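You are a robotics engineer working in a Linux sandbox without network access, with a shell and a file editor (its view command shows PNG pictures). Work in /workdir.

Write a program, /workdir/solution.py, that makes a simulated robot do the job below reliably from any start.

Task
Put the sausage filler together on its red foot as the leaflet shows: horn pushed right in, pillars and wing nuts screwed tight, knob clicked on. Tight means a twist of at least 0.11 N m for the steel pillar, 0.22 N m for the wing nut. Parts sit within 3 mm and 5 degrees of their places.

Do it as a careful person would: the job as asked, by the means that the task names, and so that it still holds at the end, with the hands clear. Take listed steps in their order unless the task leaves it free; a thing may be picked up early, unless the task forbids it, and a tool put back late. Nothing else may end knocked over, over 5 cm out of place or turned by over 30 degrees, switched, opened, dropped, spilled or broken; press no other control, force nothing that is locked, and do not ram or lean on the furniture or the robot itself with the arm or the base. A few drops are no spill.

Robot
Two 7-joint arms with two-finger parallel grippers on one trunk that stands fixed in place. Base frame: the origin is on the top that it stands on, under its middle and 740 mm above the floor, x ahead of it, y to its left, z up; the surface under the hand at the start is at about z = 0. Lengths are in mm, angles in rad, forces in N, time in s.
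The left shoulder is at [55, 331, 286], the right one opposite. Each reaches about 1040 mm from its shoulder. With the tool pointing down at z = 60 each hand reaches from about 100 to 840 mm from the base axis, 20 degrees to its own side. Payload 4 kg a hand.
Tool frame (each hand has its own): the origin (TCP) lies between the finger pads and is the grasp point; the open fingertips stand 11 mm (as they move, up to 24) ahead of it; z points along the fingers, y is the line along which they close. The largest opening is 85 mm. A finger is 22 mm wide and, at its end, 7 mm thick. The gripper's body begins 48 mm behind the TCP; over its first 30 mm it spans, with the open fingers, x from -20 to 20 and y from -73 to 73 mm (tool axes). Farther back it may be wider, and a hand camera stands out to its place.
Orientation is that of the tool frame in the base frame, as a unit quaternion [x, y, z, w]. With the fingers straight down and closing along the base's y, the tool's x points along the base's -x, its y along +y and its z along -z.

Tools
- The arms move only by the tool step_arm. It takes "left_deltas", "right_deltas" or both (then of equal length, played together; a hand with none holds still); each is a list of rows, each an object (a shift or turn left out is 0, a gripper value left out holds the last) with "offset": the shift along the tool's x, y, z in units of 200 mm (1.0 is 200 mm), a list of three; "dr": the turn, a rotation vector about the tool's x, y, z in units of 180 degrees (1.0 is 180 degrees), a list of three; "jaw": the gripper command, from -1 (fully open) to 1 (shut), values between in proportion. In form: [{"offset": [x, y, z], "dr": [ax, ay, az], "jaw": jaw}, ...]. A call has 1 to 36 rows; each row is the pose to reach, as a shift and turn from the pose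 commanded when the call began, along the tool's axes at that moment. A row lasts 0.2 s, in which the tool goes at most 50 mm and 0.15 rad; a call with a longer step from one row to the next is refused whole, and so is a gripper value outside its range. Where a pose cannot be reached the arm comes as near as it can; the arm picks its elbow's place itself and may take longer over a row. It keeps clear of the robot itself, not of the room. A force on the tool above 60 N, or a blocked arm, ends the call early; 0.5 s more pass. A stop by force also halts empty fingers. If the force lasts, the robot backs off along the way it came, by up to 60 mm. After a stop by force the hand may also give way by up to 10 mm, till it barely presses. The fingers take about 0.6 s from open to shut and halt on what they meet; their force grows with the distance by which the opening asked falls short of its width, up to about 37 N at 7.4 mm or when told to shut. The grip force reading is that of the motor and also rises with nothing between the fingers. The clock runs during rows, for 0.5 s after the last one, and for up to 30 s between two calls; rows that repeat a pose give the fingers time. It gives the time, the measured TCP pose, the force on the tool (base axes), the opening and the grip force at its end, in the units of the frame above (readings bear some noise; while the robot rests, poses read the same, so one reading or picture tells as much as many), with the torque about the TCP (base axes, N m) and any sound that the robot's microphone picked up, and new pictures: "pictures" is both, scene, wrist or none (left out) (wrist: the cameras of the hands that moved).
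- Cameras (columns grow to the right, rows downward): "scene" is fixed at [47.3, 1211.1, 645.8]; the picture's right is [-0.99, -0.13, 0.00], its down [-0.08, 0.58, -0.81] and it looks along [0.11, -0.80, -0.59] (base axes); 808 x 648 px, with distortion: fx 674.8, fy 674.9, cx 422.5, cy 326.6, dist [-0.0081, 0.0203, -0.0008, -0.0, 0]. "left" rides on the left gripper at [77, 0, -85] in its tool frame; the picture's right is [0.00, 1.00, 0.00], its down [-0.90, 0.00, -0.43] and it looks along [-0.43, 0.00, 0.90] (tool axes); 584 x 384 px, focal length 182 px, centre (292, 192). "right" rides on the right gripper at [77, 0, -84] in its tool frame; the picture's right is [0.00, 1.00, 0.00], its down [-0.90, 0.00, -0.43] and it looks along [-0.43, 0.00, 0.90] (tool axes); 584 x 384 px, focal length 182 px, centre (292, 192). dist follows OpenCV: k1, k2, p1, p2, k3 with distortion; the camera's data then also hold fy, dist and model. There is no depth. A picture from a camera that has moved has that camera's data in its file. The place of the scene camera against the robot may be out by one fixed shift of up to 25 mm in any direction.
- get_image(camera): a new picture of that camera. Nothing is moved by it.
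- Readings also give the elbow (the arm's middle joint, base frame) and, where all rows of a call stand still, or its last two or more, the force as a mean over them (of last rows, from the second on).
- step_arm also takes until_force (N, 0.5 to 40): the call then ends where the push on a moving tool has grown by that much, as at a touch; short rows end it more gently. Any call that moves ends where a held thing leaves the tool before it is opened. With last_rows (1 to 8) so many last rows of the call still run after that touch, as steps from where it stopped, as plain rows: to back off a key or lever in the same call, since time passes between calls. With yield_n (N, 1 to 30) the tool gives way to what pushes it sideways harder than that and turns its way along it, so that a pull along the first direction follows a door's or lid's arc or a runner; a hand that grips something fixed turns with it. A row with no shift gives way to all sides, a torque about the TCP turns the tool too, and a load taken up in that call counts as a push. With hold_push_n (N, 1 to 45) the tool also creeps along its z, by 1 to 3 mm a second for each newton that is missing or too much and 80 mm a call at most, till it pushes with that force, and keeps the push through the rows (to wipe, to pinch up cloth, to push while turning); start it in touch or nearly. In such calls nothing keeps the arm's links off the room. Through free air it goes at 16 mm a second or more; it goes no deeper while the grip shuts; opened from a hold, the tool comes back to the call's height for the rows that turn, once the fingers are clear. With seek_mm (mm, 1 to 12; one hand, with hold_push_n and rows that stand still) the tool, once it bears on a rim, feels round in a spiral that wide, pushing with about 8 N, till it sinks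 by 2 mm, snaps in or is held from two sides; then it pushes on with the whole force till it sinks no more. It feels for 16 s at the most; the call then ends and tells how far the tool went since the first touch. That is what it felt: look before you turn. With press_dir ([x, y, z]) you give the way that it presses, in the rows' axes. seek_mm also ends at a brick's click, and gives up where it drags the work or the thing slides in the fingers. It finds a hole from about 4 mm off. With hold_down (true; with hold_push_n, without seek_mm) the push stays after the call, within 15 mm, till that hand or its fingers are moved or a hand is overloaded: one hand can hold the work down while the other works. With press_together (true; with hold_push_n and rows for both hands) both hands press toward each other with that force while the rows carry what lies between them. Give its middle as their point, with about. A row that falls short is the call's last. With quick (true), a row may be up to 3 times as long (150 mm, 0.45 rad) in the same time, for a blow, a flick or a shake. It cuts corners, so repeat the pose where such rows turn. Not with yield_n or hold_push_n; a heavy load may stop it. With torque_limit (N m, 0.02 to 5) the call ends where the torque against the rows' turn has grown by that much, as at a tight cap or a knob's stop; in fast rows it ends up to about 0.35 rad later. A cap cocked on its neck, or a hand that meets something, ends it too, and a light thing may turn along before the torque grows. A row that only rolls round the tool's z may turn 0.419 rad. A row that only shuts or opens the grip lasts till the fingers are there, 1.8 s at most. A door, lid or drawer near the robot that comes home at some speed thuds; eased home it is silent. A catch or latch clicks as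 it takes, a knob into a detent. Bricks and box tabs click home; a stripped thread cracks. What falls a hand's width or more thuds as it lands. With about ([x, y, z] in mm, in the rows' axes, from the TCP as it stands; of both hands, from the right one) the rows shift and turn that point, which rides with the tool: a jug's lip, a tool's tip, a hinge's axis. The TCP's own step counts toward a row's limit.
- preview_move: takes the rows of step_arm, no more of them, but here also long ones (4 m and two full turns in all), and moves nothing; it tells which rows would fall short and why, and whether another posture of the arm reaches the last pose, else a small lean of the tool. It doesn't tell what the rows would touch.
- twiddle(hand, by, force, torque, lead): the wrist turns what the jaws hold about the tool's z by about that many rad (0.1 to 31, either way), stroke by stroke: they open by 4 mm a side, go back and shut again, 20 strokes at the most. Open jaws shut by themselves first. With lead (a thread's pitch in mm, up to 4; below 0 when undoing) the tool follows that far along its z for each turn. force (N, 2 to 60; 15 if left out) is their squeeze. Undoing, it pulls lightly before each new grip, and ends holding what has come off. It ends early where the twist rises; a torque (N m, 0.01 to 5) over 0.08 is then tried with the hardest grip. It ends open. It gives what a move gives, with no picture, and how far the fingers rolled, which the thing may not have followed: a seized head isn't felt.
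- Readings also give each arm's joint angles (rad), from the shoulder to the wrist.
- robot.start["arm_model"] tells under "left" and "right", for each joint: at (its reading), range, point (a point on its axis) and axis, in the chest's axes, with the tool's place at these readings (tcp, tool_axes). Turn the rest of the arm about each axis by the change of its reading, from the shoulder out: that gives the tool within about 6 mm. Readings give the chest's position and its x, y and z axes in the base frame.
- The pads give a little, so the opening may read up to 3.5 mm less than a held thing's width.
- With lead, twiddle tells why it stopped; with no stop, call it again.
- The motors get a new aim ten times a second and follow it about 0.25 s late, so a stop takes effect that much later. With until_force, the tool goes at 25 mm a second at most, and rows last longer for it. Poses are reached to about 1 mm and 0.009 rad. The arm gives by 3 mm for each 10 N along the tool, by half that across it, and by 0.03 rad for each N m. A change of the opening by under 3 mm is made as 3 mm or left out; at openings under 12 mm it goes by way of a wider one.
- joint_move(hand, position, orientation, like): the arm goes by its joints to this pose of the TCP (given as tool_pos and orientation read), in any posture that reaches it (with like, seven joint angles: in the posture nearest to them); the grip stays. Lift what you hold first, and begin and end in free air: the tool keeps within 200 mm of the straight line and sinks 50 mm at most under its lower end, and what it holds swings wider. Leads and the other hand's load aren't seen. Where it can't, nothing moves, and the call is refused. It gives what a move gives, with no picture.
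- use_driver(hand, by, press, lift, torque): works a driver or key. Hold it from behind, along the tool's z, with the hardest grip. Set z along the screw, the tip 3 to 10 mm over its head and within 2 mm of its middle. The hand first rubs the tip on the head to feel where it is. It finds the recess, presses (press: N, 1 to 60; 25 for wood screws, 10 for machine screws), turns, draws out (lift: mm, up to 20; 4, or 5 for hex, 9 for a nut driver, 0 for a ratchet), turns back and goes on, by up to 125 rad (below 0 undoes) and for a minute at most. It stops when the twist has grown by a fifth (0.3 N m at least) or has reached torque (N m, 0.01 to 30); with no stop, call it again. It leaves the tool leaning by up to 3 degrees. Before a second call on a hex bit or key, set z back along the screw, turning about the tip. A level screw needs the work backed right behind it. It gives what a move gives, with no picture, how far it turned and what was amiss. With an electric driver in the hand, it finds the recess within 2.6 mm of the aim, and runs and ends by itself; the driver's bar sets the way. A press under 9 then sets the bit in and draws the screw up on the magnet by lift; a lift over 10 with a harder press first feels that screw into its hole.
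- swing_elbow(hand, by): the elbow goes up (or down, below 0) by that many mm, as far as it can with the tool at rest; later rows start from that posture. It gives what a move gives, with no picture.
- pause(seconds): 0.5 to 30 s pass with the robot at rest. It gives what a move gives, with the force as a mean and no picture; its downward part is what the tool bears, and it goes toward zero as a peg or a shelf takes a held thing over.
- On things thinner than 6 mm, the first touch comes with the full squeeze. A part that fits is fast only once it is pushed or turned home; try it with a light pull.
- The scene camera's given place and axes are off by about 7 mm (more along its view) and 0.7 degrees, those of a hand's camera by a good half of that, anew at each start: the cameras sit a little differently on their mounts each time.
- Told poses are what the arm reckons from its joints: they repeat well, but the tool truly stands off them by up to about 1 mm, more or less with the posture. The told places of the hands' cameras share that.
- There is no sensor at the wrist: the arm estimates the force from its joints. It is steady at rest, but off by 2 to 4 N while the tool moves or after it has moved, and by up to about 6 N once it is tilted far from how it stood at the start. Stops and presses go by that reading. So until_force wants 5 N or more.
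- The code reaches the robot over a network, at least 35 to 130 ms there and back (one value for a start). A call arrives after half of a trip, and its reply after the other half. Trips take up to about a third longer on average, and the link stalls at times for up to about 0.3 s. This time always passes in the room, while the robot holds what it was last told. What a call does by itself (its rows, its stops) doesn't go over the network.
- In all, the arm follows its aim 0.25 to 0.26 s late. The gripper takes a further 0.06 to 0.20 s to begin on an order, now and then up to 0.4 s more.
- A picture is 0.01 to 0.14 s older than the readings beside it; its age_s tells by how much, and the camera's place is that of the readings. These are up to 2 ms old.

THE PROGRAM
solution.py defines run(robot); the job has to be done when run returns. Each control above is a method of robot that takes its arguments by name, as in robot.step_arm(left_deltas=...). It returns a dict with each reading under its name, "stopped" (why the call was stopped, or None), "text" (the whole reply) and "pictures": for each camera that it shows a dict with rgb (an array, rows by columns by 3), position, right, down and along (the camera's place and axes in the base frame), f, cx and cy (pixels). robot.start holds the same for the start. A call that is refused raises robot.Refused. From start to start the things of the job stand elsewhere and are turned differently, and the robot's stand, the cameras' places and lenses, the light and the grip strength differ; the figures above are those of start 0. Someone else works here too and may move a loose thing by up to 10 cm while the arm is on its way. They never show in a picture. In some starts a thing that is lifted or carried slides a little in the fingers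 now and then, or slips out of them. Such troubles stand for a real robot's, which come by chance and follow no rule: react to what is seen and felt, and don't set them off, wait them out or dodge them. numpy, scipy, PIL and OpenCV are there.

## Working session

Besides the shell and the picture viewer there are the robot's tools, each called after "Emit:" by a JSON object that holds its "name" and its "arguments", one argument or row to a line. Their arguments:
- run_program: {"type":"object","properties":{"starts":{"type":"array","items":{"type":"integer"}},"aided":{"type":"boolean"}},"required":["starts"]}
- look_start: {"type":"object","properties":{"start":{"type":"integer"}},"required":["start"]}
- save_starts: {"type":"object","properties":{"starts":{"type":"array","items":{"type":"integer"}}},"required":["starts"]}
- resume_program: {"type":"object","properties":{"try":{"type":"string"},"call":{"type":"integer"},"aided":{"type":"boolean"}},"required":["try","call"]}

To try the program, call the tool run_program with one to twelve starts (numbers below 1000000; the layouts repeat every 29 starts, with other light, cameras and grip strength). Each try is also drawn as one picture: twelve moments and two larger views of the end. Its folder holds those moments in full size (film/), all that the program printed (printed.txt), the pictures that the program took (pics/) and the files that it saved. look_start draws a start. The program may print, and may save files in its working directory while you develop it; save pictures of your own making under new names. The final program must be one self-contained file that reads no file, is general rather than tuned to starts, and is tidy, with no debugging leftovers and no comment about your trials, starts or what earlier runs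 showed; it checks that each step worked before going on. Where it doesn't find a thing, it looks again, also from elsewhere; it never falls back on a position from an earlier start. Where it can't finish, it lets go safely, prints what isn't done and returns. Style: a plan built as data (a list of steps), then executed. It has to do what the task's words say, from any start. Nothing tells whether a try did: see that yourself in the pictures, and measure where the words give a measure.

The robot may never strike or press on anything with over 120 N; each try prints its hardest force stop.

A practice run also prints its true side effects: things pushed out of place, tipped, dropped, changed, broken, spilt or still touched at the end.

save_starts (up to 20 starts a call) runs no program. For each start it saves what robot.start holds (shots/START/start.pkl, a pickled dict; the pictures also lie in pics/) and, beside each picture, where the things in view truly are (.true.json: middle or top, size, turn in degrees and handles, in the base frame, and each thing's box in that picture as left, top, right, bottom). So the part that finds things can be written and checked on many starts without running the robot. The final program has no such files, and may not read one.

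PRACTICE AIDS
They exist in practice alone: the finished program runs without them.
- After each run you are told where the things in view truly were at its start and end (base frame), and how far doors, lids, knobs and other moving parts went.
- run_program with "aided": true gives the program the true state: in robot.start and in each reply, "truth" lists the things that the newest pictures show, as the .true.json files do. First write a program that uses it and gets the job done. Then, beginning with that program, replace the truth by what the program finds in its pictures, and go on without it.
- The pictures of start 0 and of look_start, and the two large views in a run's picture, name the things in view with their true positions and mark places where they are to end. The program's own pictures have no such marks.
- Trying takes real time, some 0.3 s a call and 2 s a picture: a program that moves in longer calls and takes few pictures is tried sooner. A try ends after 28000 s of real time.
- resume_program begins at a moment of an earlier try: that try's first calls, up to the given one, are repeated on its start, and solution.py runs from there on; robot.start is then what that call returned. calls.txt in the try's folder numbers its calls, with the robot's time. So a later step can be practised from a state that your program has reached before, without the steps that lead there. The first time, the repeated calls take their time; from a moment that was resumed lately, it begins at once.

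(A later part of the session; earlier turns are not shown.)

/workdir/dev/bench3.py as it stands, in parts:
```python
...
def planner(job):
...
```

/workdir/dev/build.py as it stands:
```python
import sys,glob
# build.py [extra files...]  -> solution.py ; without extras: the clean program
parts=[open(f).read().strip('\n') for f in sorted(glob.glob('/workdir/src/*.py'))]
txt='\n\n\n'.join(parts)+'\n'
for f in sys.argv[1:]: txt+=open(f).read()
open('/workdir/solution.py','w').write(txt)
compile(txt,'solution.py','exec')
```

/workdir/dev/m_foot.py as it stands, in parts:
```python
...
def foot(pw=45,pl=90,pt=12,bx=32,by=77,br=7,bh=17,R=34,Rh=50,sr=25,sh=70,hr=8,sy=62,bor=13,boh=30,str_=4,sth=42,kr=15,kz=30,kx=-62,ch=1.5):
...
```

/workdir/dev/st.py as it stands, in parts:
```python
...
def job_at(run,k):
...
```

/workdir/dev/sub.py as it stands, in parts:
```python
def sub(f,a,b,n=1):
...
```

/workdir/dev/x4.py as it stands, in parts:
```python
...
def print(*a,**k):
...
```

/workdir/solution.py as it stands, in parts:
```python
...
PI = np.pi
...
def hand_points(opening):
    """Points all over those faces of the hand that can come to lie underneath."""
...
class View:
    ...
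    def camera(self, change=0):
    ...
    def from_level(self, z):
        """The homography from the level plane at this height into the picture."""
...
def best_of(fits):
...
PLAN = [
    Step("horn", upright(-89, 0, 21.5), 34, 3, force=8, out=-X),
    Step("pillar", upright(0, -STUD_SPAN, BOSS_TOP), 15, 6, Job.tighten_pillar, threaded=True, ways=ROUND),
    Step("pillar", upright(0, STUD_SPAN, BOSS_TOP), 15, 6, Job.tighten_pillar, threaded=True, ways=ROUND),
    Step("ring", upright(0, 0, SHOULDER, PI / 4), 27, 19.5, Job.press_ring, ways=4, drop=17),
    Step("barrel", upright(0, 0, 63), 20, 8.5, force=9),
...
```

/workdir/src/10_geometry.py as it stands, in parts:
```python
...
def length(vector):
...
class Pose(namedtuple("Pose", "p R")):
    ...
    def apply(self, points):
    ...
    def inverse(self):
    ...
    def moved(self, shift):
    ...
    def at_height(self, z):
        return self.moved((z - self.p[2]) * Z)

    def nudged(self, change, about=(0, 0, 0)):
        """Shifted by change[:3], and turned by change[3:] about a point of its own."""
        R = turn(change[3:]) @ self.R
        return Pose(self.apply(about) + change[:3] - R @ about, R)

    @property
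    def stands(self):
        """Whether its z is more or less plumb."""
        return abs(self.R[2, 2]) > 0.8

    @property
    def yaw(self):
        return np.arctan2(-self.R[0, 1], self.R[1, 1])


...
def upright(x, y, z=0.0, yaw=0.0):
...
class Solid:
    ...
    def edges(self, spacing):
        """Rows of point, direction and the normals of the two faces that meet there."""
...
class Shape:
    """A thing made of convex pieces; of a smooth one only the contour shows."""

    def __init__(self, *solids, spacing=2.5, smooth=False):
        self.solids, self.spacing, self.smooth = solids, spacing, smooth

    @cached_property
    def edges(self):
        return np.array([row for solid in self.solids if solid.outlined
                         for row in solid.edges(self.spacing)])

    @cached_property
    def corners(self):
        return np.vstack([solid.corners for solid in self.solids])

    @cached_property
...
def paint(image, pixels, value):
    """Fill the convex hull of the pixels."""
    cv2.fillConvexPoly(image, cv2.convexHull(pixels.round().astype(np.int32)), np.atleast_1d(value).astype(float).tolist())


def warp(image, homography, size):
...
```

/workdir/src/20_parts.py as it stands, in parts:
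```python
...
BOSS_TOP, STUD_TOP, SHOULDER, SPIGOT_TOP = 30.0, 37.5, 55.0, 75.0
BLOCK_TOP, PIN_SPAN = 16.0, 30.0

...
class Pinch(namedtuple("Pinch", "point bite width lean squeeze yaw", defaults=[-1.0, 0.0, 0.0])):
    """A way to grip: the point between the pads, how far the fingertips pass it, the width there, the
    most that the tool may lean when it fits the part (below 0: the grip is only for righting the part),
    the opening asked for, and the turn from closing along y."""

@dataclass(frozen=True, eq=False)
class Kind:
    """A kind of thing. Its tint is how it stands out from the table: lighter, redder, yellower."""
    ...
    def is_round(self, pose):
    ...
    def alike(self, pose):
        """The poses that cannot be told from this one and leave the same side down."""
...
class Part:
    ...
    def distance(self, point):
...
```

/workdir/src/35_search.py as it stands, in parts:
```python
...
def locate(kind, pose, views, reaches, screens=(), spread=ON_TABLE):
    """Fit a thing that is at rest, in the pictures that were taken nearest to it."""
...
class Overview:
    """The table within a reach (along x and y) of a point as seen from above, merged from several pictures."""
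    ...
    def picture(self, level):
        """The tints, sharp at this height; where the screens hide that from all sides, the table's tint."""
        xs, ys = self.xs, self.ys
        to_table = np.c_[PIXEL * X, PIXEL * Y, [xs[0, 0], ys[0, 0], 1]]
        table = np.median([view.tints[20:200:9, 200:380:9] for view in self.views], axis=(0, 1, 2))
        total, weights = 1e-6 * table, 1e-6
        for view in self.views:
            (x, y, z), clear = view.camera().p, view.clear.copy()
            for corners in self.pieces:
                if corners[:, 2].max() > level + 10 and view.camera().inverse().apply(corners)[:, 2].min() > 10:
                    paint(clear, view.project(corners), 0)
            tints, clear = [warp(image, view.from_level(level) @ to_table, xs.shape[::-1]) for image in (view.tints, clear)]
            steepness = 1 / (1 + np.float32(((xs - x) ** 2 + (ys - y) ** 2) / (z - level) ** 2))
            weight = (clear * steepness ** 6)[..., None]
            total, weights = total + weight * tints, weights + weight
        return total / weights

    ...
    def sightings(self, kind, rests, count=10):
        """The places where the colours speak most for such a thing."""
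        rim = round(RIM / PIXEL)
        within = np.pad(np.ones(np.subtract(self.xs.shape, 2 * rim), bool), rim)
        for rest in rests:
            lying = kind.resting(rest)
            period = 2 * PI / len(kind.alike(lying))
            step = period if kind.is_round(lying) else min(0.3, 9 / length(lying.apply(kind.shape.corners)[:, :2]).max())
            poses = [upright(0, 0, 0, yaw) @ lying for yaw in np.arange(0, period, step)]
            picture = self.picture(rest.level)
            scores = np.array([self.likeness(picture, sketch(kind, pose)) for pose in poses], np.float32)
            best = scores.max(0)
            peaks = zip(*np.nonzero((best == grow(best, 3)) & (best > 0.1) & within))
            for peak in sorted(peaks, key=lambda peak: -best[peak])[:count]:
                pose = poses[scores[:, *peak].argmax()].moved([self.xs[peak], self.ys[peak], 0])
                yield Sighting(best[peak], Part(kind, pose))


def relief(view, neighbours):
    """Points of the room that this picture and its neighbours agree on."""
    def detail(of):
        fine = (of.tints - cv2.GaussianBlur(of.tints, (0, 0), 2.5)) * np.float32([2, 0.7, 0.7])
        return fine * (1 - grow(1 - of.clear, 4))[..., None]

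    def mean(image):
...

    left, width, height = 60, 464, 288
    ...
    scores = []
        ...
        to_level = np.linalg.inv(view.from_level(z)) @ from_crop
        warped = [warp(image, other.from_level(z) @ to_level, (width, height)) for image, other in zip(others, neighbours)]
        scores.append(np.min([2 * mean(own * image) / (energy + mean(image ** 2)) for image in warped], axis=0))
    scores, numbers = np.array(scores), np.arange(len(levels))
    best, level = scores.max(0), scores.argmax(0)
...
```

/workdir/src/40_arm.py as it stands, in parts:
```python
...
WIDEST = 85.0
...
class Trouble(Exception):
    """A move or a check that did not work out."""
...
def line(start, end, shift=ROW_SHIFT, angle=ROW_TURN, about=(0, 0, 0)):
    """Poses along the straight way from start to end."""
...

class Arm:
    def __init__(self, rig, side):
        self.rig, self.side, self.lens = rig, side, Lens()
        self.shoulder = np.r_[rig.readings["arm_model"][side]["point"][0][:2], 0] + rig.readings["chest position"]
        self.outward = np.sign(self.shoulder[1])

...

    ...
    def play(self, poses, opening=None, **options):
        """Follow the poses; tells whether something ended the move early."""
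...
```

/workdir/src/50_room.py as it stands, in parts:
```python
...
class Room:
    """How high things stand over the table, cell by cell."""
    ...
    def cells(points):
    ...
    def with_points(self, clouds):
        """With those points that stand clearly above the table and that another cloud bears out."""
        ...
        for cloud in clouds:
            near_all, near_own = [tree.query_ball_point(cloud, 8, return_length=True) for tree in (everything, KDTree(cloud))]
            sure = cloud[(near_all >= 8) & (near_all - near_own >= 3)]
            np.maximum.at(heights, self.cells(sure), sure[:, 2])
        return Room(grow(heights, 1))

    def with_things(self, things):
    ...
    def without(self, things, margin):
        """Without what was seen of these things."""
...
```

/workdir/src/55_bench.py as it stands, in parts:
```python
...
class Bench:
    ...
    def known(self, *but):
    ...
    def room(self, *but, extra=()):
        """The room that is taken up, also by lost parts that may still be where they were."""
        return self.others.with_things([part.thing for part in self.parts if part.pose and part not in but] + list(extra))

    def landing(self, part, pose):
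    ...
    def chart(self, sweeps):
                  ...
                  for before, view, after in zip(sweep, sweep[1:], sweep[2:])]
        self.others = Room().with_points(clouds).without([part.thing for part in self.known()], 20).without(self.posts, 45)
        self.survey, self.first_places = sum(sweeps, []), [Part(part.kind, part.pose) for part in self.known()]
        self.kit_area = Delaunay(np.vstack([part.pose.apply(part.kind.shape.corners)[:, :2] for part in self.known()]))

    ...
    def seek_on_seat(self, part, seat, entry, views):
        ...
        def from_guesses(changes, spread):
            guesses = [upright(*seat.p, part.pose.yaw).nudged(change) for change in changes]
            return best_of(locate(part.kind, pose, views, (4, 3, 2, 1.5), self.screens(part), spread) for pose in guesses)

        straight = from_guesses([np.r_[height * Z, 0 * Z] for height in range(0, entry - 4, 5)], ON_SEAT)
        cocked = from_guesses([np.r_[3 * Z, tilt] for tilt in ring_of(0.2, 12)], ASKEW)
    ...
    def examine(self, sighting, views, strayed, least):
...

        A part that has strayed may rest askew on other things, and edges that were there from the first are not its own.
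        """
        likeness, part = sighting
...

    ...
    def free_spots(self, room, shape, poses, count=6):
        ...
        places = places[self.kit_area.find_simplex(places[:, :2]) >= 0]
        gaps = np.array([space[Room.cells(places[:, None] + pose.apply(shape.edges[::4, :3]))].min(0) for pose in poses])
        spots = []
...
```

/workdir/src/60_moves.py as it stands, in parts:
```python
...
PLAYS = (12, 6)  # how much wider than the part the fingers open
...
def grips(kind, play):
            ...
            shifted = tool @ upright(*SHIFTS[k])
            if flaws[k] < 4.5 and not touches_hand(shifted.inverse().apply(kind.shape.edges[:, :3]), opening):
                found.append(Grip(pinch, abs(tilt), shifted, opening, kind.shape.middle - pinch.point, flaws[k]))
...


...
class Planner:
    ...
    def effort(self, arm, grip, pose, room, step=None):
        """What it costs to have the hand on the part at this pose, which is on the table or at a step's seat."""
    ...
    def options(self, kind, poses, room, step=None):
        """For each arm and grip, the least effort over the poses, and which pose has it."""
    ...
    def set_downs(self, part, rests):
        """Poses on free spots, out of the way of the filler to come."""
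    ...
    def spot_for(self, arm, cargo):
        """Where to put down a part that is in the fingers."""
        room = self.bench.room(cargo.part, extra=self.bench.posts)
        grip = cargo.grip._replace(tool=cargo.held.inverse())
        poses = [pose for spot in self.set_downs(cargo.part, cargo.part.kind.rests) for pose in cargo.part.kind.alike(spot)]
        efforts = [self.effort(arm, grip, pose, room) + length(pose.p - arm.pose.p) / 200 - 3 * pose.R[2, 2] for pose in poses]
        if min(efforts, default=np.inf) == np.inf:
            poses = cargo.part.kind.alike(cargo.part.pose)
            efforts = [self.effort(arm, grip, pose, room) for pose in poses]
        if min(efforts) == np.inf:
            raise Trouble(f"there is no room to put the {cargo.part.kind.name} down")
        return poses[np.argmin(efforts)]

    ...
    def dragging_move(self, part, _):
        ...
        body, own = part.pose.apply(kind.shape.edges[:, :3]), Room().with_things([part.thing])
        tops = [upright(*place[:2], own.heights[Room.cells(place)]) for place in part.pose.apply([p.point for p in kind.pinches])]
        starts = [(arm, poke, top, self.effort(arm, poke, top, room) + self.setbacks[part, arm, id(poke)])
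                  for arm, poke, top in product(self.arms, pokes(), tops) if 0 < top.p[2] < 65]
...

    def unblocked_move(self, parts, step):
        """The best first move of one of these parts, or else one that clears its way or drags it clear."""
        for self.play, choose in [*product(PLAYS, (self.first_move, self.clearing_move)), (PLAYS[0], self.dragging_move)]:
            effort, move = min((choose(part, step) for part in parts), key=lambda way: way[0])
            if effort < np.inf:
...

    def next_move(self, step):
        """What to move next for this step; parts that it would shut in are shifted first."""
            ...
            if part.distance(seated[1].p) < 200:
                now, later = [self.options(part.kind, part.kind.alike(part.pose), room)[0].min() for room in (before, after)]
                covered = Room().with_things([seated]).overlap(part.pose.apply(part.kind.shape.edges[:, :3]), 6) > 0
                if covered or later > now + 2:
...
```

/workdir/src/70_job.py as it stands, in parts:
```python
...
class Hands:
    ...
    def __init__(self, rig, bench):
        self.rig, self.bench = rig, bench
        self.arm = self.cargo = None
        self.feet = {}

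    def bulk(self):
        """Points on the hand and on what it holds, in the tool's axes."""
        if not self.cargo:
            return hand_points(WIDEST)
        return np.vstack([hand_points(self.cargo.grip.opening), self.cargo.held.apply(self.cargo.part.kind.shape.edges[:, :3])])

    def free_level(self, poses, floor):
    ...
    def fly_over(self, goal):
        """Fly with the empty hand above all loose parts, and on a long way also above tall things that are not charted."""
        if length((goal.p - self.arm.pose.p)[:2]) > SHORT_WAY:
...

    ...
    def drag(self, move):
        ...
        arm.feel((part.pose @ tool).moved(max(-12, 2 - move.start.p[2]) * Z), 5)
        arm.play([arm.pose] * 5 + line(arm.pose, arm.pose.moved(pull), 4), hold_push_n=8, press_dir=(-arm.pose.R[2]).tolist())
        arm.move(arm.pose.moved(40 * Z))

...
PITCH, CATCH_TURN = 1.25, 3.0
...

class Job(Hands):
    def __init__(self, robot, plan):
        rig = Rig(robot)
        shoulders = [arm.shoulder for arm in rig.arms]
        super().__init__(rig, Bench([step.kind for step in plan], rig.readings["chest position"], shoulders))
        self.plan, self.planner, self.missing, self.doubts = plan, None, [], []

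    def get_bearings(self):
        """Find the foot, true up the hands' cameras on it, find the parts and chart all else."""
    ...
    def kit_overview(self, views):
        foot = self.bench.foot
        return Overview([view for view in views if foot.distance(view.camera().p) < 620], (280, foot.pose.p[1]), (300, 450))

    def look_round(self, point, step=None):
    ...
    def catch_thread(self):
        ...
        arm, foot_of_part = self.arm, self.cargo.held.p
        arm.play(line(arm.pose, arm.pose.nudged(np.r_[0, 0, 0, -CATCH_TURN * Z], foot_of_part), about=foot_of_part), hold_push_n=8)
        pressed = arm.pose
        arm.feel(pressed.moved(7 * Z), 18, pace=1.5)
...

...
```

```bash
cd /workdir; cp -r src keep/src_before_tidy; sed -i 's/shape\.edges\[:, :3\]/shape.points/g; s/shape\.edges\[::4, :3\]/shape.points[::4]/' src/*.py; cat > dev/p.py <<'E'
from sub import sub
sub('src/10_geometry.py','''    @cached_property
    def corners(self):''','''    @property
    def points(self):
        return self.edges[:, :3]

    @cached_property
    def corners(self):''')
sub('src/10_geometry.py','''    cv2.fillConvexPoly(image, cv2.convexHull(pixels.round().astype(np.int32)), np.atleast_1d(value).astype(float).tolist())''',
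'''    hull = cv2.convexHull(pixels.round().astype(np.int32))
    cv2.fillConvexPoly(image, hull, np.atleast_1d(value).astype(float).tolist())''')
sub('src/20_parts.py','BLOCK_TOP, PIN_SPAN = 16.0, 30.0','BLOCK_TOP = 16.0')
sub('src/20_parts.py','''along y."""

@dataclass''','''along y."""


@dataclass''')
sub('src/35_search.py','''            tints, clear = [warp(image, view.from_level(level) @ to_table, xs.shape[::-1]) for image in (view.tints, clear)]
''','''            to_view = view.from_level(level) @ to_table
            tints, clear = [warp(image, to_view, xs.shape[::-1]) for image in (view.tints, clear)]
''')
sub('src/35_search.py','''            period = 2 * PI / len(kind.alike(lying))
            step = period if kind.is_round(lying) else min(0.3, 9 / length(lying.apply(kind.shape.corners)[:, :2]).max())
''','''            period, radius = 2 * PI / len(kind.alike(lying)), length(lying.apply(kind.shape.corners)[:, :2]).max()
            step = period if kind.is_round(lying) else min(0.3, 9 / radius)
''')
sub('src/35_search.py','''        warped = [warp(image, other.from_level(z) @ to_level, (width, height)) for image, other in zip(others, neighbours)]
''','''        warped = [warp(image, other.from_level(z) @ to_level, (width, height))
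                  for image, other in zip(others, neighbours)]
''')
sub('src/50_room.py','''            near_all, near_own = [tree.query_ball_point(cloud, 8, return_length=True) for tree in (everything, KDTree(cloud))]
''','''            near_all, near_own = [tree.query_ball_point(cloud, 8, return_length=True)
                                  for tree in (everything, KDTree(cloud))]
''')
sub('src/55_bench.py','''        return self.others.with_things([part.thing for part in self.parts if part.pose and part not in but] + list(extra))
''','''        things = [part.thing for part in self.parts if part.pose and part not in but]
        return self.others.with_things([*things, *extra])
''')
sub('src/55_bench.py','''        self.others = Room().with_points(clouds).without([part.thing for part in self.known()], 20).without(self.posts, 45)
''','''        kit = [part.thing for part in self.known()]
        self.others = Room().with_points(clouds).without(kit, 20).without(self.posts, 45)
''')
sub('src/55_bench.py','''            guesses = [upright(*seat.p, part.pose.yaw).nudged(change) for change in changes]
            return best_of(locate(part.kind, pose, views, (4, 3, 2, 1.5), self.screens(part), spread) for pose in guesses)

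''','''            return best_of(locate(part.kind, seated.nudged(change), views, (4, 3, 2, 1.5), screens, spread)
                           for change in changes)

        seated, screens = upright(*seat.p, part.pose.yaw), self.screens(part)
''')
sub('src/55_bench.py','''        A part that has strayed may rest askew on other things, and edges that were there from the first are not its own.
''','''        A part that has strayed may rest askew on other things, and edges that were there at first are not its own.
''')
sub('src/60_moves.py','''        room = self.bench.room(cargo.part, extra=self.bench.posts)
        grip = cargo.grip._replace(tool=cargo.held.inverse())
        poses = [pose for spot in self.set_downs(cargo.part, cargo.part.kind.rests) for pose in cargo.part.kind.alike(spot)]
        efforts = [self.effort(arm, grip, pose, room) + length(pose.p - arm.pose.p) / 200 - 3 * pose.R[2, 2] for pose in poses]
        if min(efforts, default=np.inf) == np.inf:
            poses = cargo.part.kind.alike(cargo.part.pose)
            efforts = [self.effort(arm, grip, pose, room) for pose in poses]
        if min(efforts) == np.inf:
            raise Trouble(f"there is no room to put the {cargo.part.kind.name} down")
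''','''        part, kind, grip = cargo.part, cargo.part.kind, cargo.grip._replace(tool=cargo.held.inverse())
        room = self.bench.room(part, extra=self.bench.posts)
        poses = [pose for spot in self.set_downs(part, kind.rests) for pose in kind.alike(spot)]
        efforts = [self.effort(arm, grip, pose, room) + length(pose.p - arm.pose.p) / 200 - 3 * pose.R[2, 2]
                   for pose in poses]
        if min(efforts, default=np.inf) == np.inf:
            poses = kind.alike(part.pose)
            efforts = [self.effort(arm, grip, pose, room) for pose in poses]
        if min(efforts) == np.inf:
            raise Trouble(f"there is no room to put the {kind.name} down")
''')
sub('src/60_moves.py','''        tops = [upright(*place[:2], own.heights[Room.cells(place)]) for place in part.pose.apply([p.point for p in kind.pinches])]
''','''        places = part.pose.apply([pinch.point for pinch in kind.pinches])
        tops = [upright(*place[:2], own.heights[Room.cells(place)]) for place in places]
''')
sub('src/60_moves.py','''        for self.play, choose in [*product(PLAYS, (self.first_move, self.clearing_move)), (PLAYS[0], self.dragging_move)]:
''','''        means = [*product(PLAYS, (self.first_move, self.clearing_move)), (PLAYS[0], self.dragging_move)]
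        for self.play, choose in means:
''')
sub('src/60_moves.py','''                now, later = [self.options(part.kind, part.kind.alike(part.pose), room)[0].min() for room in (before, after)]
''','''                poses = part.kind.alike(part.pose)
                now, later = [self.options(part.kind, poses, room)[0].min() for room in (before, after)]
''')
sub('src/70_job.py','''        if not self.cargo:
            return hand_points(WIDEST)
        return np.vstack([hand_points(self.cargo.grip.opening), self.cargo.held.apply(self.cargo.part.kind.shape.points)])
''','''        cargo = self.cargo
        if not cargo:
            return hand_points(WIDEST)
        return np.vstack([hand_points(cargo.grip.opening), cargo.held.apply(cargo.part.kind.shape.points)])
''')
sub('src/70_job.py','''Fly with the empty hand above all loose parts, and on a long way also above tall things that are not charted.''','''Fly the empty hand above all loose parts, and on a long way also above tall things not charted.''')
sub('src/70_job.py','''        arm.play([arm.pose] * 5 + line(arm.pose, arm.pose.moved(pull), 4), hold_push_n=8, press_dir=(-arm.pose.R[2]).tolist())
''','''        downward = (-arm.pose.R[2]).tolist()
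        arm.play([arm.pose] * 5 + line(arm.pose, arm.pose.moved(pull), 4), hold_push_n=8, press_dir=downward)
''')
sub('src/70_job.py','''        return Overview([view for view in views if foot.distance(view.camera().p) < 620], (280, foot.pose.p[1]), (300, 450))
''','''        near = [view for view in views if foot.distance(view.camera().p) < 620]
        return Overview(near, (280, foot.pose.p[1]), (300, 450))
''')
sub('src/70_job.py','''        arm.play(line(arm.pose, arm.pose.nudged(np.r_[0, 0, 0, -CATCH_TURN * Z], foot_of_part), about=foot_of_part), hold_push_n=8)
''','''        turned = arm.pose.nudged(np.r_[0, 0, 0, -CATCH_TURN * Z], foot_of_part)
        arm.play(line(arm.pose, turned, about=foot_of_part), hold_push_n=8)
''')
sub('src/70_job.py','''        self.arm = self.cargo = None
        self.feet = {}
''','''        self.arm = self.cargo = None
''')
sub('src/70_job.py','''class Job(Hands):
    def __init__''','''class Job(Hands):
    """Carries out the steps of a plan, checks each, and sets right what has gone wrong."""

    def __init__''')
sub('src/70_job.py','''        self.plan, self.planner, self.missing, self.doubts = plan, None, [], []
''','''        self.plan, self.planner, self.missing, self.doubts = plan, None, [], []
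        self.feet = {}  # the foot's pose as each arm reckons it
''')
sub('src/40_arm.py','''class Arm:
    def __init__''','''class Arm:
    """One arm with its hand and camera."""

    def __init__''')
E
PYTHONPATH=dev python3 dev/p.py; python3 dev/build.py; awk 'length>120{print FILENAME":"FNR": "$0}' src/*.py; grep -n "#" solution.py | grep -v "# ---"; cd dev; timeout 500 python3 - <<'E'
from st import *
job=job_at('067:150',1); t=time.time()
m=job.planner.next_move(PLAN[1]); print(m.part.kind.name,m.arm.side,m.fits,time.time()-t)
E
```

```text
250:# A way to lie: the turn from upright, the height at which the outline shows best, what it stands on.
679:HALF_TURN = np.array([-0.55, 0, 0, 0, 0, 0, 2.8])  # how the left arm's joints share a clockwise half turn of the tool
1033:PLAYS = (12, 6)  # how much wider than the part the fingers open
1495:HOPS = [0.012 * Z, -0.012 * Z, *SPIRAL[:16], 0.024 * Z, -0.024 * Z, *SPIRAL[16:]]  # two shifts and a turn
1506:        self.feet = {}  # the foot's pose as each arm reckons it
1783:    "kind", "seat",  # the kind of part, and its seat on the foot
1784:    "entry",  # how far out it is lined up
1785:    "proud",  # how far out it may stop when it has gone in
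1786:    "secure",  # what makes it fast
1788:    "ways",  # in how many positions round its axis it may go on, if not in all that look alike
1789:    "drop",  # how far out the hand has to let go
1790:    "force",  # the push that feels it in
1791:    "snug",  # from how far out it may need a firmer push
pillar right True 2.0468332767486572
```

```bash
cd /workdir; ls runs/050_start91; head -5 runs/050_start91/calls.txt | cut -c1-300; grep -c . runs/050_start91/calls.txt; grep -i "twiddle\|snap" runs/050_start91/calls.txt | cut -c1-300 | head; cat dev/spy.py; cp solution.py keep/clean_070.py
```

```text
calls.txt
film.png
printed.txt
solution.py
1 4.2 s joint_move
2 8.3 s joint_move
3 14.4 s joint_move
4 17.6 s joint_move
5 20.7 s joint_move
669
189 413.0 s twiddle
190 423.8 s twiddle
221 537.6 s twiddle
222 558.4 s twiddle
223 569.1 s twiddle


# ---- dev only ----
import pickle as _pk, time as _tm
class Spy:
    def __init__(s,robot):
        s._r=robot; s.start=robot.start; s.Refused=robot.Refused; s.n=0; s.truth=robot.start.get('truth'); s.log=open('spy.txt','w'); s.t0=_tm.time()
        _pk.dump(robot.start,open('start.pkl','wb'))
    def __getattr__(s,name):
        f=getattr(s._r,name)
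        def g(**kw):
            s.n+=1
            try: r=f(**kw)
            except s.Refused as e:
                print(s.n,name,'REFUSED',e,{k:np.round(v,2).tolist() for k,v in kw.items() if k in ('position','like')},file=s.log,flush=True); raise
            if r.get('truth'): s.truth=r['truth']
            h=kw.get('hand') or kw.get('camera') or ('left' if 'left_deltas' in kw else 'right')
            std=('t:','left_','right_','chest','truth')
            extra=' | '.join(l for l in r['text'].split('\n') if not l.startswith(std) and 'joints allow' not in l)
            opts={k:(len(v) if k.endswith('deltas') else v) for k,v in kw.items()}
            rd=' '.join(f"{k}={r.get(h+'_'+kk)}" for k,kk in (('p','tool_pos'),('F','ft_force'),('T','wrist_torque'),('w','width'),('g','gripper_force'))) if h+'_tool_pos' in r else ''
            q=r.get(h+'_joint angles')
            print(s.n,r.get('t'),name,opts,rd,'q='+','.join(f'{x:.2f}' for x in q) if q else '',extra,file=s.log,flush=True)
            if r.get('pictures'): _pk.dump(r,open(f'r{s.n:04d}.pkl','wb'))
            return r
        return g
def say(*a):
    print(*a); print('   #',*a,file=_SPY.log,flush=True)
np.set_printoptions(precision=2,suppress=True,linewidth=200)
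```

Emit:
{"name": "run_program", "arguments": {
  "starts": [300,303,306],
  "aided": false
}}

```text
start 300: the program ran to its end; ended at 3307 s after 1451 calls; force stops 0; side effects: none; picture: runs/070_start300/film.png
truly, at the start (base frame, mm): orange seal ring middle [114.0, 178.0, 4.0], turned 49.0 degrees; steel barrel middle [332.0, 91.0, 45.0], turned 12.0 degrees; white piston middle [179.0, 349.0, 66.0], turned -65.0 degrees; red crossbar middle [87.0, 702.0, 7.0], turned 36.0 degrees; rubber buffer middle [220.0, 194.0, 7.0], turned 174.0 degrees; white filling horn middle [312.0, 611.0, 13.0], turned -87.0 degrees; steel pillar middle [199.0, 507.0, 88.0], turned -71.0 degrees; steel pillar middle [255.0, 526.0, 88.0], turned -71.0 degrees; wing nut middle [128.0, 581.0, 11.0], turned 80.0 degrees; wing nut middle [354.0, 674.0, 11.0], turned -16.0 degrees; wooden push knob middle [298.0, 163.0, 17.0], turned 178.0 degrees; white back panel middle [332.0, 825.0, 112.0], turned 90.0 degrees; clear front panel middle [372.0, 825.0, 112.0], turned 90.0 degrees; notched end panel middle [412.0, 825.0, 112.0], turned 90.0 degrees; notched end panel middle [452.0, 825.0, 112.0], turned 90.0 degrees; panel rack middle [390.0, 825.0, 21.0], turned 90.0 degrees
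truly, at the end (base frame, mm): orange seal ring middle [311.0, 370.0, 59.0], turned 74.0 degrees; steel barrel middle [311.0, 369.0, 108.0], turned 147.0 degrees; white piston middle [311.0, 370.0, 141.0], turned 117.0 degrees; red crossbar middle [310.0, 369.0, 161.0], turned 90.0 degrees; rubber buffer middle [311.0, 370.0, 175.0], turned 145.0 degrees; white filling horn middle [220.0, 370.0, 32.0], turned -90.0 degrees; steel pillar middle [310.0, 432.0, 102.0], turned -1.0 degrees; steel pillar middle [310.0, 308.0, 102.0], turned 74.0 degrees; wing nut middle [310.0, 308.0, 178.0], turned 140.0 degrees; wing nut middle [310.0, 432.0, 178.0], turned -132.0 degrees; wooden push knob middle [311.0, 370.0, 210.0], turned -47.0 degrees; white back panel middle [332.0, 825.0, 112.0], turned 90.0 degrees; clear front panel middle [372.0, 827.0, 112.0], turned 90.0 degrees; notched end panel middle [412.0, 825.0, 112.0], turned 90.0 degrees; notched end panel middle [452.0, 825.0, 112.0], turned 90.0 degrees; panel rack middle [390.0, 825.0, 21.0], turned 90.0 degrees
horn: the piston did not come down as meant
horn: done
pillar: the part slipped out of the fingers
pillar: the pillar is not where it was
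pillar: the part slipped out of the fingers
pillar: the part slipped out of the fingers
pillar: the part slipped out of the fingers
pillar: done
pillar: done
ring: done
barrel: done
piston: done
crossbar: the part slipped out of the fingers
crossbar: done
nut: the part slipped out of the fingers
nut: done
nut: done
buffer: done
knob: done

start 303: the program ran to its end; ended at 1497 s after 710 calls; force stops 0; side effects: none; picture: runs/070_start303/film.png
truly, at the start (base frame, mm): orange seal ring middle [307.0, -383.0, 4.0], turned -164.0 degrees; steel barrel middle [289.0, -285.0, 45.0], turned -125.0 degrees; white piston middle [150.0, -165.0, 66.0], turned -71.0 degrees; red crossbar middle [159.0, 56.0, 7.0], turned 108.0 degrees; rubber buffer middle [223.0, -129.0, 7.0], turned -128.0 degrees; white filling horn middle [319.0, 108.0, 13.0], turned -100.0 degrees; steel pillar middle [278.0, 35.0, 88.0], turned -91.0 degrees; steel pillar middle [338.0, 33.0, 88.0], turned -91.0 degrees; wing nut middle [306.0, 169.0, 11.0], turned -39.0 degrees; wing nut middle [445.0, 104.0, 11.0], turned -83.0 degrees; wooden push knob middle [370.0, -284.0, 17.0], turned 9.0 degrees; green resistor block middle [364.0, -496.0, 11.0], turned -87.0 degrees; sausage filler leaflet middle [572.0, -209.0, 133.0], turned -90.0 degrees; blue link middle [302.0, -497.0, 8.0], turned -87.0 degrees; blue link middle [357.0, -580.0, 8.0], turned -94.0 degrees; blue link middle [295.0, -577.0, 8.0], turned -89.0 degrees
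truly, at the end (base frame, mm): orange seal ring middle [310.0, -130.0, 59.0], turned -158.0 degrees; steel barrel middle [310.0, -130.0, 108.0], turned -126.0 degrees; white piston middle [311.0, -130.0, 141.0], turned -160.0 degrees; red crossbar middle [311.0, -131.0, 161.0], turned 90.0 degrees; rubber buffer middle [310.0, -130.0, 175.0], turned 97.0 degrees; white filling horn middle [220.0, -130.0, 32.0], turned -90.0 degrees; steel pillar middle [310.0, -68.0, 102.0], turned 46.0 degrees; steel pillar middle [310.0, -192.0, 102.0], turned 45.0 degrees; wing nut middle [310.0, -68.0, 178.0], turned -93.0 degrees; wing nut middle [310.0, -192.0, 178.0], turned 59.0 degrees; wooden push knob middle [311.0, -130.0, 210.0], turned 158.0 degrees; circuit leaflet middle [568.0, -780.0, 133.0], turned -90.0 degrees
horn: done
pillar: done
pillar: done
ring: done
barrel: done
piston: done
crossbar: done
nut: done
nut: done
buffer: done
knob: done

start 306: the program ran to its end; ended at 1535 s after 713 calls; force stops 0; side effects: none; picture: runs/070_start306/film.png
truly, at the start (base frame, mm): orange seal ring middle [164.0, -448.0, 4.0], turned -4.0 degrees; steel barrel middle [184.0, -137.0, 45.0], turned -112.0 degrees; white piston middle [196.0, -216.0, 66.0], turned 89.0 degrees; red crossbar middle [197.0, -350.0, 7.0], turned -2.0 degrees; rubber buffer middle [313.0, -385.0, 7.0], turned -137.0 degrees; white filling horn middle [202.0, -41.0, 13.0], turned -67.0 degrees; steel pillar middle [319.0, -75.0, 88.0], turned -98.0 degrees; steel pillar middle [379.0, -84.0, 88.0], turned -98.0 degrees; wing nut middle [183.0, 51.0, 11.0], turned 2.0 degrees; wing nut middle [430.0, 43.0, 11.0], turned -114.0 degrees; wooden push knob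 middle [459.0, -495.0, 17.0], turned 149.0 degrees; sausage filler leaflet middle [569.0, -181.0, 133.0], turned -91.0 degrees; notched end panel middle [452.0, 225.0, 112.0], turned 90.0 degrees; notched end panel middle [412.0, 225.0, 112.0], turned 90.0 degrees; clear front panel middle [372.0, 225.0, 112.0], turned 90.0 degrees; white back panel middle [332.0, 225.0, 112.0], turned 90.0 degrees
truly, at the end (base frame, mm): orange seal ring middle [310.0, -230.0, 59.0], turned -116.0 degrees; steel barrel middle [310.0, -230.0, 108.0], turned 173.0 degrees; white piston middle [310.0, -230.0, 141.0], turned -151.0 degrees; red crossbar middle [310.0, -231.0, 161.0], turned 90.0 degrees; rubber buffer middle [310.0, -230.0, 175.0], turned 9.0 degrees; white filling horn middle [220.0, -230.0, 32.0], turned -90.0 degrees; steel pillar middle [310.0, -168.0, 102.0], turned 44.0 degrees; steel pillar middle [310.0, -292.0, 102.0], turned -165.0 degrees; wing nut middle [310.0, -292.0, 178.0], turned -136.0 degrees; wing nut middle [310.0, -168.0, 178.0], turned -135.0 degrees; wooden push knob middle [310.0, -230.0, 210.0], turned 60.0 degrees; blue link middle [235.0, -680.0, 8.0], turned -87.0 degrees; blue link middle [295.0, -677.0, 8.0], turned -89.0 degrees; circuit leaflet middle [569.0, -880.0, 133.0], turned -90.0 degrees; blue link middle [357.0, -680.0, 8.0], turned -94.0 degrees; blue link middle [302.0, -597.0, 8.0], turned -87.0 degrees
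horn: done
pillar: done
pillar: done
ring: the ring is not where it was
ring: done
barrel: done
piston: done
crossbar: done
nut: done
nut: done
buffer: done
knob: done
```

View /workdir/runs/070_start300/film.png

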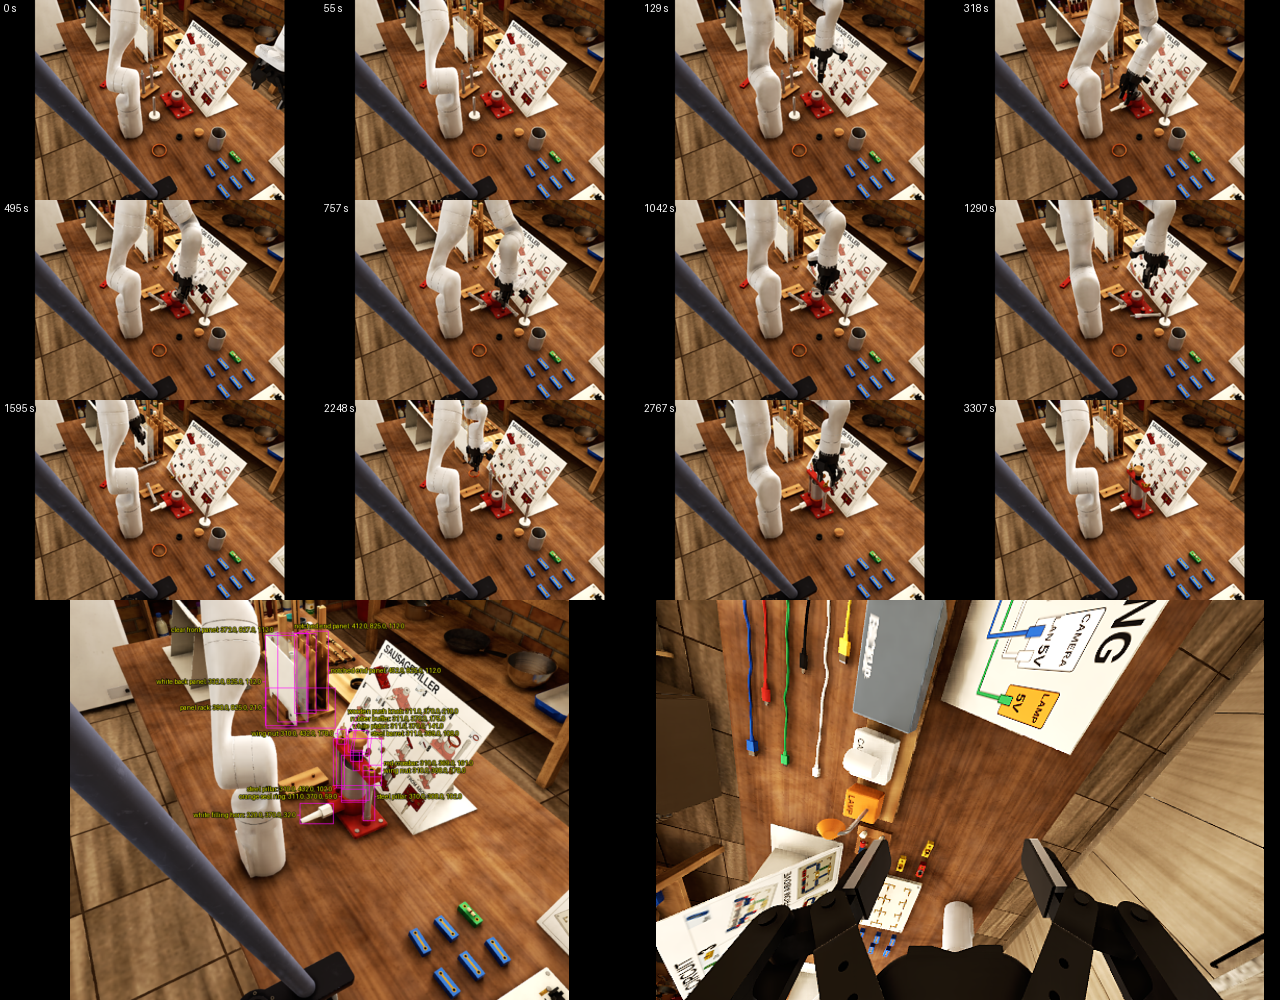

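```bash
cd /workdir; ls runs/070_start300; ls runs/070_start300/pics | wc -l; ls runs/070_start300/pics | head -5
```

```text
calls.txt
film
film.png
pics
printed.txt
solution.py
340
000_left.json
000_left.png
000_right.json
000_right.png
000_scene.json
```

```bash
cd /workdir/runs/070_start300; awk '$2>330 && $2<1900' calls.txt | awk '{n=$4; if(n==p){c++}else{if(p!="")printf "%s%s(%s) ", substr(p,1,5),(c>1?"x"c:""),t; c=1; t=$1"@"int($2)}; p=n} END{print ""}' | fold -w 220 | head -40; ls pics | grep png | tr '\n' ' ' | cut -c1-1500; cat pics/040_left.json 2>/dev/null | head -30
```

```text
jointx2(154@331) get_i(156@333) step_x3(157@335) get_i(160@337) step_x5(161@340) joint(166@349) step_x3(167@354) get_i(170@355) step_x398(171@356) joint(569@1250) get_i(570@1250) joint(571@1255) get_i(572@1255) joint(573
@1260) get_i(574@1260) joint(575@1265) get_i(576@1265) step_(577@1290) joint(578@1297) get_i(579@1297) step_x3(580@1299) get_i(583@1305) step_x5(584@1307) joint(589@1322) step_x2(590@1323) get_i(592@1324) step_x4(593@132
7) joint(597@1343) get_i(598@1343) step_x2(599@1344) joint(601@1359) get_i(602@1359) joint(603@1364) get_i(604@1364) joint(605@1369) get_i(606@1369) step_(607@1370) joint(608@1375) get_i(609@1375) step_(610@1405) joint(6
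11@1411) get_i(612@1411) step_x3(613@1412) get_i(616@1419) step_x8(617@1422) get_i(625@1436) step_x4(626@1439) joint(630@1448) get_i(631@1449) step_x3(632@1450) get_i(635@1454) step_x7(636@1457) joint(643@1469) get_i(644
@1469) joint(645@1474) get_i(646@1474) joint(647@1480) get_i(648@1480) joint(649@1485) get_i(650@1485) step_(651@1508) jointx2(652@1514) get_i(654@1516) step_x3(655@1517) get_i(658@1523) step_x7(659@1526) joint(666@1544)
 get_i(667@1544) joint(668@1549) get_i(669@1549) joint(670@1554) get_i(671@1554) joint(672@1560) get_i(673@1560) step_(674@1589) jointx2(675@1591) get_i(677@1593) step_x3(678@1594) get_i(681@1600) step_x7(682@1603) joint
(689@1624) get_i(690@1624) joint(691@1629) get_i(692@1629) joint(693@1635) get_i(694@1635) joint(695@1640) get_i(696@1640) joint(697@1659) get_i(698@1659) step_x3(699@1660) get_i(702@1666) step_x5(703@1669) joint(708@168
5) step_x2(709@1687) get_i(711@1688) step_x4(712@1691) joint(716@1704) get_i(717@1704) step_x3(718@1706) get_i(721@1713) step_x5(722@1716) jointx2(727@1726) step_x2(729@1732) get_i(731@1733) step_x4(732@1736) joint(736@1
755) get_i(737@1755) step_x3(738@1756) get_i(741@1761) step_x5(742@1763) joint(747@1780) step_x3(748@1784) get_i(751@1785) 
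000_left.png 000_right.png 000_scene.png 009_left.png 011_left.png 013_left.png 015_left.png 017_left.png 020_left.png 022_left.png 024_left.png 027_left.png 029_left.png 032_left.png 034_left.png 036_left.png 039_left.png 041_left.png 043_left.png 049_right.png 051_right.png 053_right.png 055_right.png 057_right.png 060_right.png 062_right.png 064_right.png 067_right.png 069_right.png 071_right.png 074_right.png 076_right.png 078_right.png 080_right.png 083_right.png 089_left.png 092_left.png 094_left.png 097_left.png 1000_left.png 1019_left.png 101_left.png 1023_left.png 1027_left.png 1036_left.png 1044_left.png 1048_left.png 1052_left.png 1062_left.png 106_left.png 1071_left.png 1076_left.png 1080_left.png 1092_left.png 1094_left.png 1096_left.png 1098_left.png 1101_left.png 1105_left.png 1115_left.png 1124_left.png 1128_left.png 1132_left.png 1141_left.png 1147_left.png 1151_left.png 1160_left.png 1162_left.png 1164_left.png 1166_left.png 1168_left.png 1172_left.png 1181_left.png 1187_left.png 1191_left.png 1201_left.png 1207_left.png 1211_left.png 1221_left.png 122_left.png 125_left.png 127_left.png 129_left.png 1317_left.png 1322_left.png 1326_left.png 1336_left.png 1338_left.png 1340_left.png 1342_left.png 1344_left.png 1348_left.png 134_left.png 1357_left.png 139_left.png 1453_left.png 1457_left.png 1461_left.png 1471_left.png 1484_left.png 1488_left.png 1492_left.png 149_left.png 1501_left.png 1520_left.png 156_left.png 160_left.png 171_left.png 180_left.png 184_left
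```

```bash
cd /workdir/runs/070_start300; ls film; ls pics | grep png | sort -n | sed -n '45,90p' | tr '\n' ' '; python3 - <<'E'
import cv2,numpy as np,glob
f=sorted(glob.glob('film/*'))
a=[cv2.resize(cv2.imread(f'pics/{k}_left.png')[40:330,140:440],None,fx=1.6,fy=1.6) for k in ('160','171')]
b=[cv2.imread(x) for x in f[4:7]]; print(b[0].shape)
b=[cv2.resize(x[200:520,330:630],(435,464)) for x in b]
A=np.hstack(a); B=np.hstack(b); W=max(A.shape[1],B.shape[1])
cv2.imwrite('/workdir/dev/out/a.png',np.vstack([np.pad(x,((0,0),(0,W-x.shape[1]),(0,0))) for x in (A,B)]))
E
awk '$1>168 && $1<215' calls.txt | awk '{printf "%s ", $2-p; p=$2}'
```

```text
00_0s.png
01_55s.png
02_129s.png
03_318s.png
04_495s.png
05_757s.png
06_1042s.png
07_1290s.png
08_1595s.png
09_2248s.png
10_2767s.png
11_3307s.png
129_left.png 134_left.png 139_left.png 149_left.png 156_left.png 160_left.png 171_left.png 180_left.png 184_left.png 189_left.png 200_left.png 623_left.png 625_left.png 627_left.png 629_left.png 633_left.png 637_left.png 646_left.png 652_left.png 657_left.png 659_left.png 661_left.png 664_left.png 667_left.png 671_left.png 682_left.png 688_left.png 692_left.png 701_left.png 703_left.png 705_left.png 707_left.png 712_left.png 716_left.png 725_left.png 727_left.png 729_left.png 731_left.png 735_left.png 740_left.png 749_left.png 751_left.png 753_left.png 755_left.png 757_left.png 761_left.png (400, 640, 3)
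355.7 0 0.9 0.7 0.8 1.3 0.7 0.8 0.7 1.6 0.7 0.8 0.7 1.5 0.8 0.7 0.8 1.5 0.7 0.8 0.7 1.5 0.8 0.7 0.8 1.5 0.8 0.7 0.8 1.7 0.8 0.7 0.8 1.4 0.8 0.8 0.7 1.7 0.7 0.8 0.7 1.7 0.7 0.8 0.7 1.6 
```

View /workdir/dev/out/a.png

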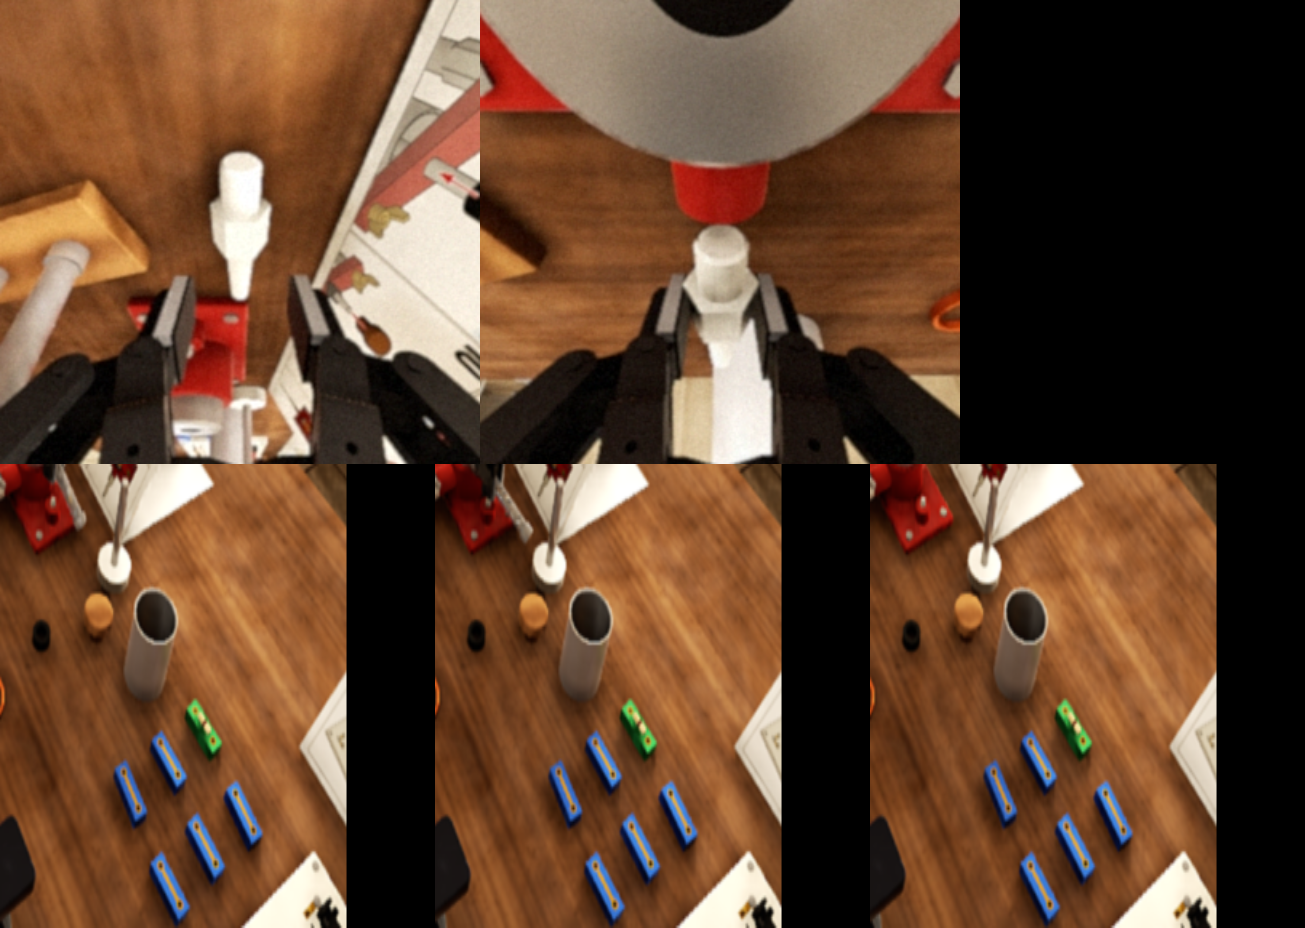

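```bash
cd /workdir/runs/070_start300; python3 - <<'E'
import cv2,numpy as np,glob
f=sorted(glob.glob('film/*'))
a=[cv2.resize(cv2.imread(f'pics/{k}_left.png')[40:330,140:440],(435,420)) for k in ('184','189','200')]
b=[cv2.imread(x) for x in f[4:7]]
b=[cv2.resize(x[120:260,300:445],(435,420),interpolation=cv2.INTER_CUBIC) for x in b]
cv2.imwrite('/workdir/dev/out/a.png',np.vstack([np.hstack(a),np.hstack(b)]))
E
awk '$1>168 && $1<300' calls.txt | awk '{printf "%.1f ", $2-p; p=$2}'; cat pics/200_left.json | tr -d '\n ' | cut -c1-600
```

```text
355.7 0.0 0.9 0.7 0.8 1.3 0.7 0.8 0.7 1.6 0.7 0.8 0.7 1.5 0.8 0.7 0.8 1.5 0.7 0.8 0.7 1.5 0.8 0.7 0.8 1.5 0.8 0.7 0.8 1.7 0.8 0.7 0.8 1.4 0.8 0.8 0.7 1.7 0.7 0.8 0.7 1.7 0.7 0.8 0.7 1.6 0.7 0.8 0.7 1.8 0.8 0.8 0.8 1.6 0.8 0.7 0.8 1.7 0.7 0.8 0.7 1.9 5.1 1.6 0.7 5.2 0.7 1.6 0.7 0.8 0.7 1.8 0.8 0.7 0.8 1.8 5.1 1.6 0.7 5.2 0.8 1.7 0.7 0.8 0.7 1.7 5.2 1.6 0.7 5.1 0.8 1.7 0.8 0.7 0.8 1.8 5.2 1.5 0.8 5.1 0.8 1.7 5.2 1.6 0.7 5.2 0.7 3.0 5.1 1.6 0.8 5.1 0.8 1.9 5.2 1.5 0.8 5.1 0.8 1.9 5.2 1.5 0.8 5.1 0.8 2.0 5.2 1.6 0.7 5.2 0.7 {"position":[290.1,383.2,249.5],"right":[0.9671,0.254,0.0037],"down":[0.2276,-0.8728,0.4318],"along":[0.1129,-0.4168,-0.902],"f":182.0,"cx":292.0,"cy":192.0,"age_s":0.108}
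```

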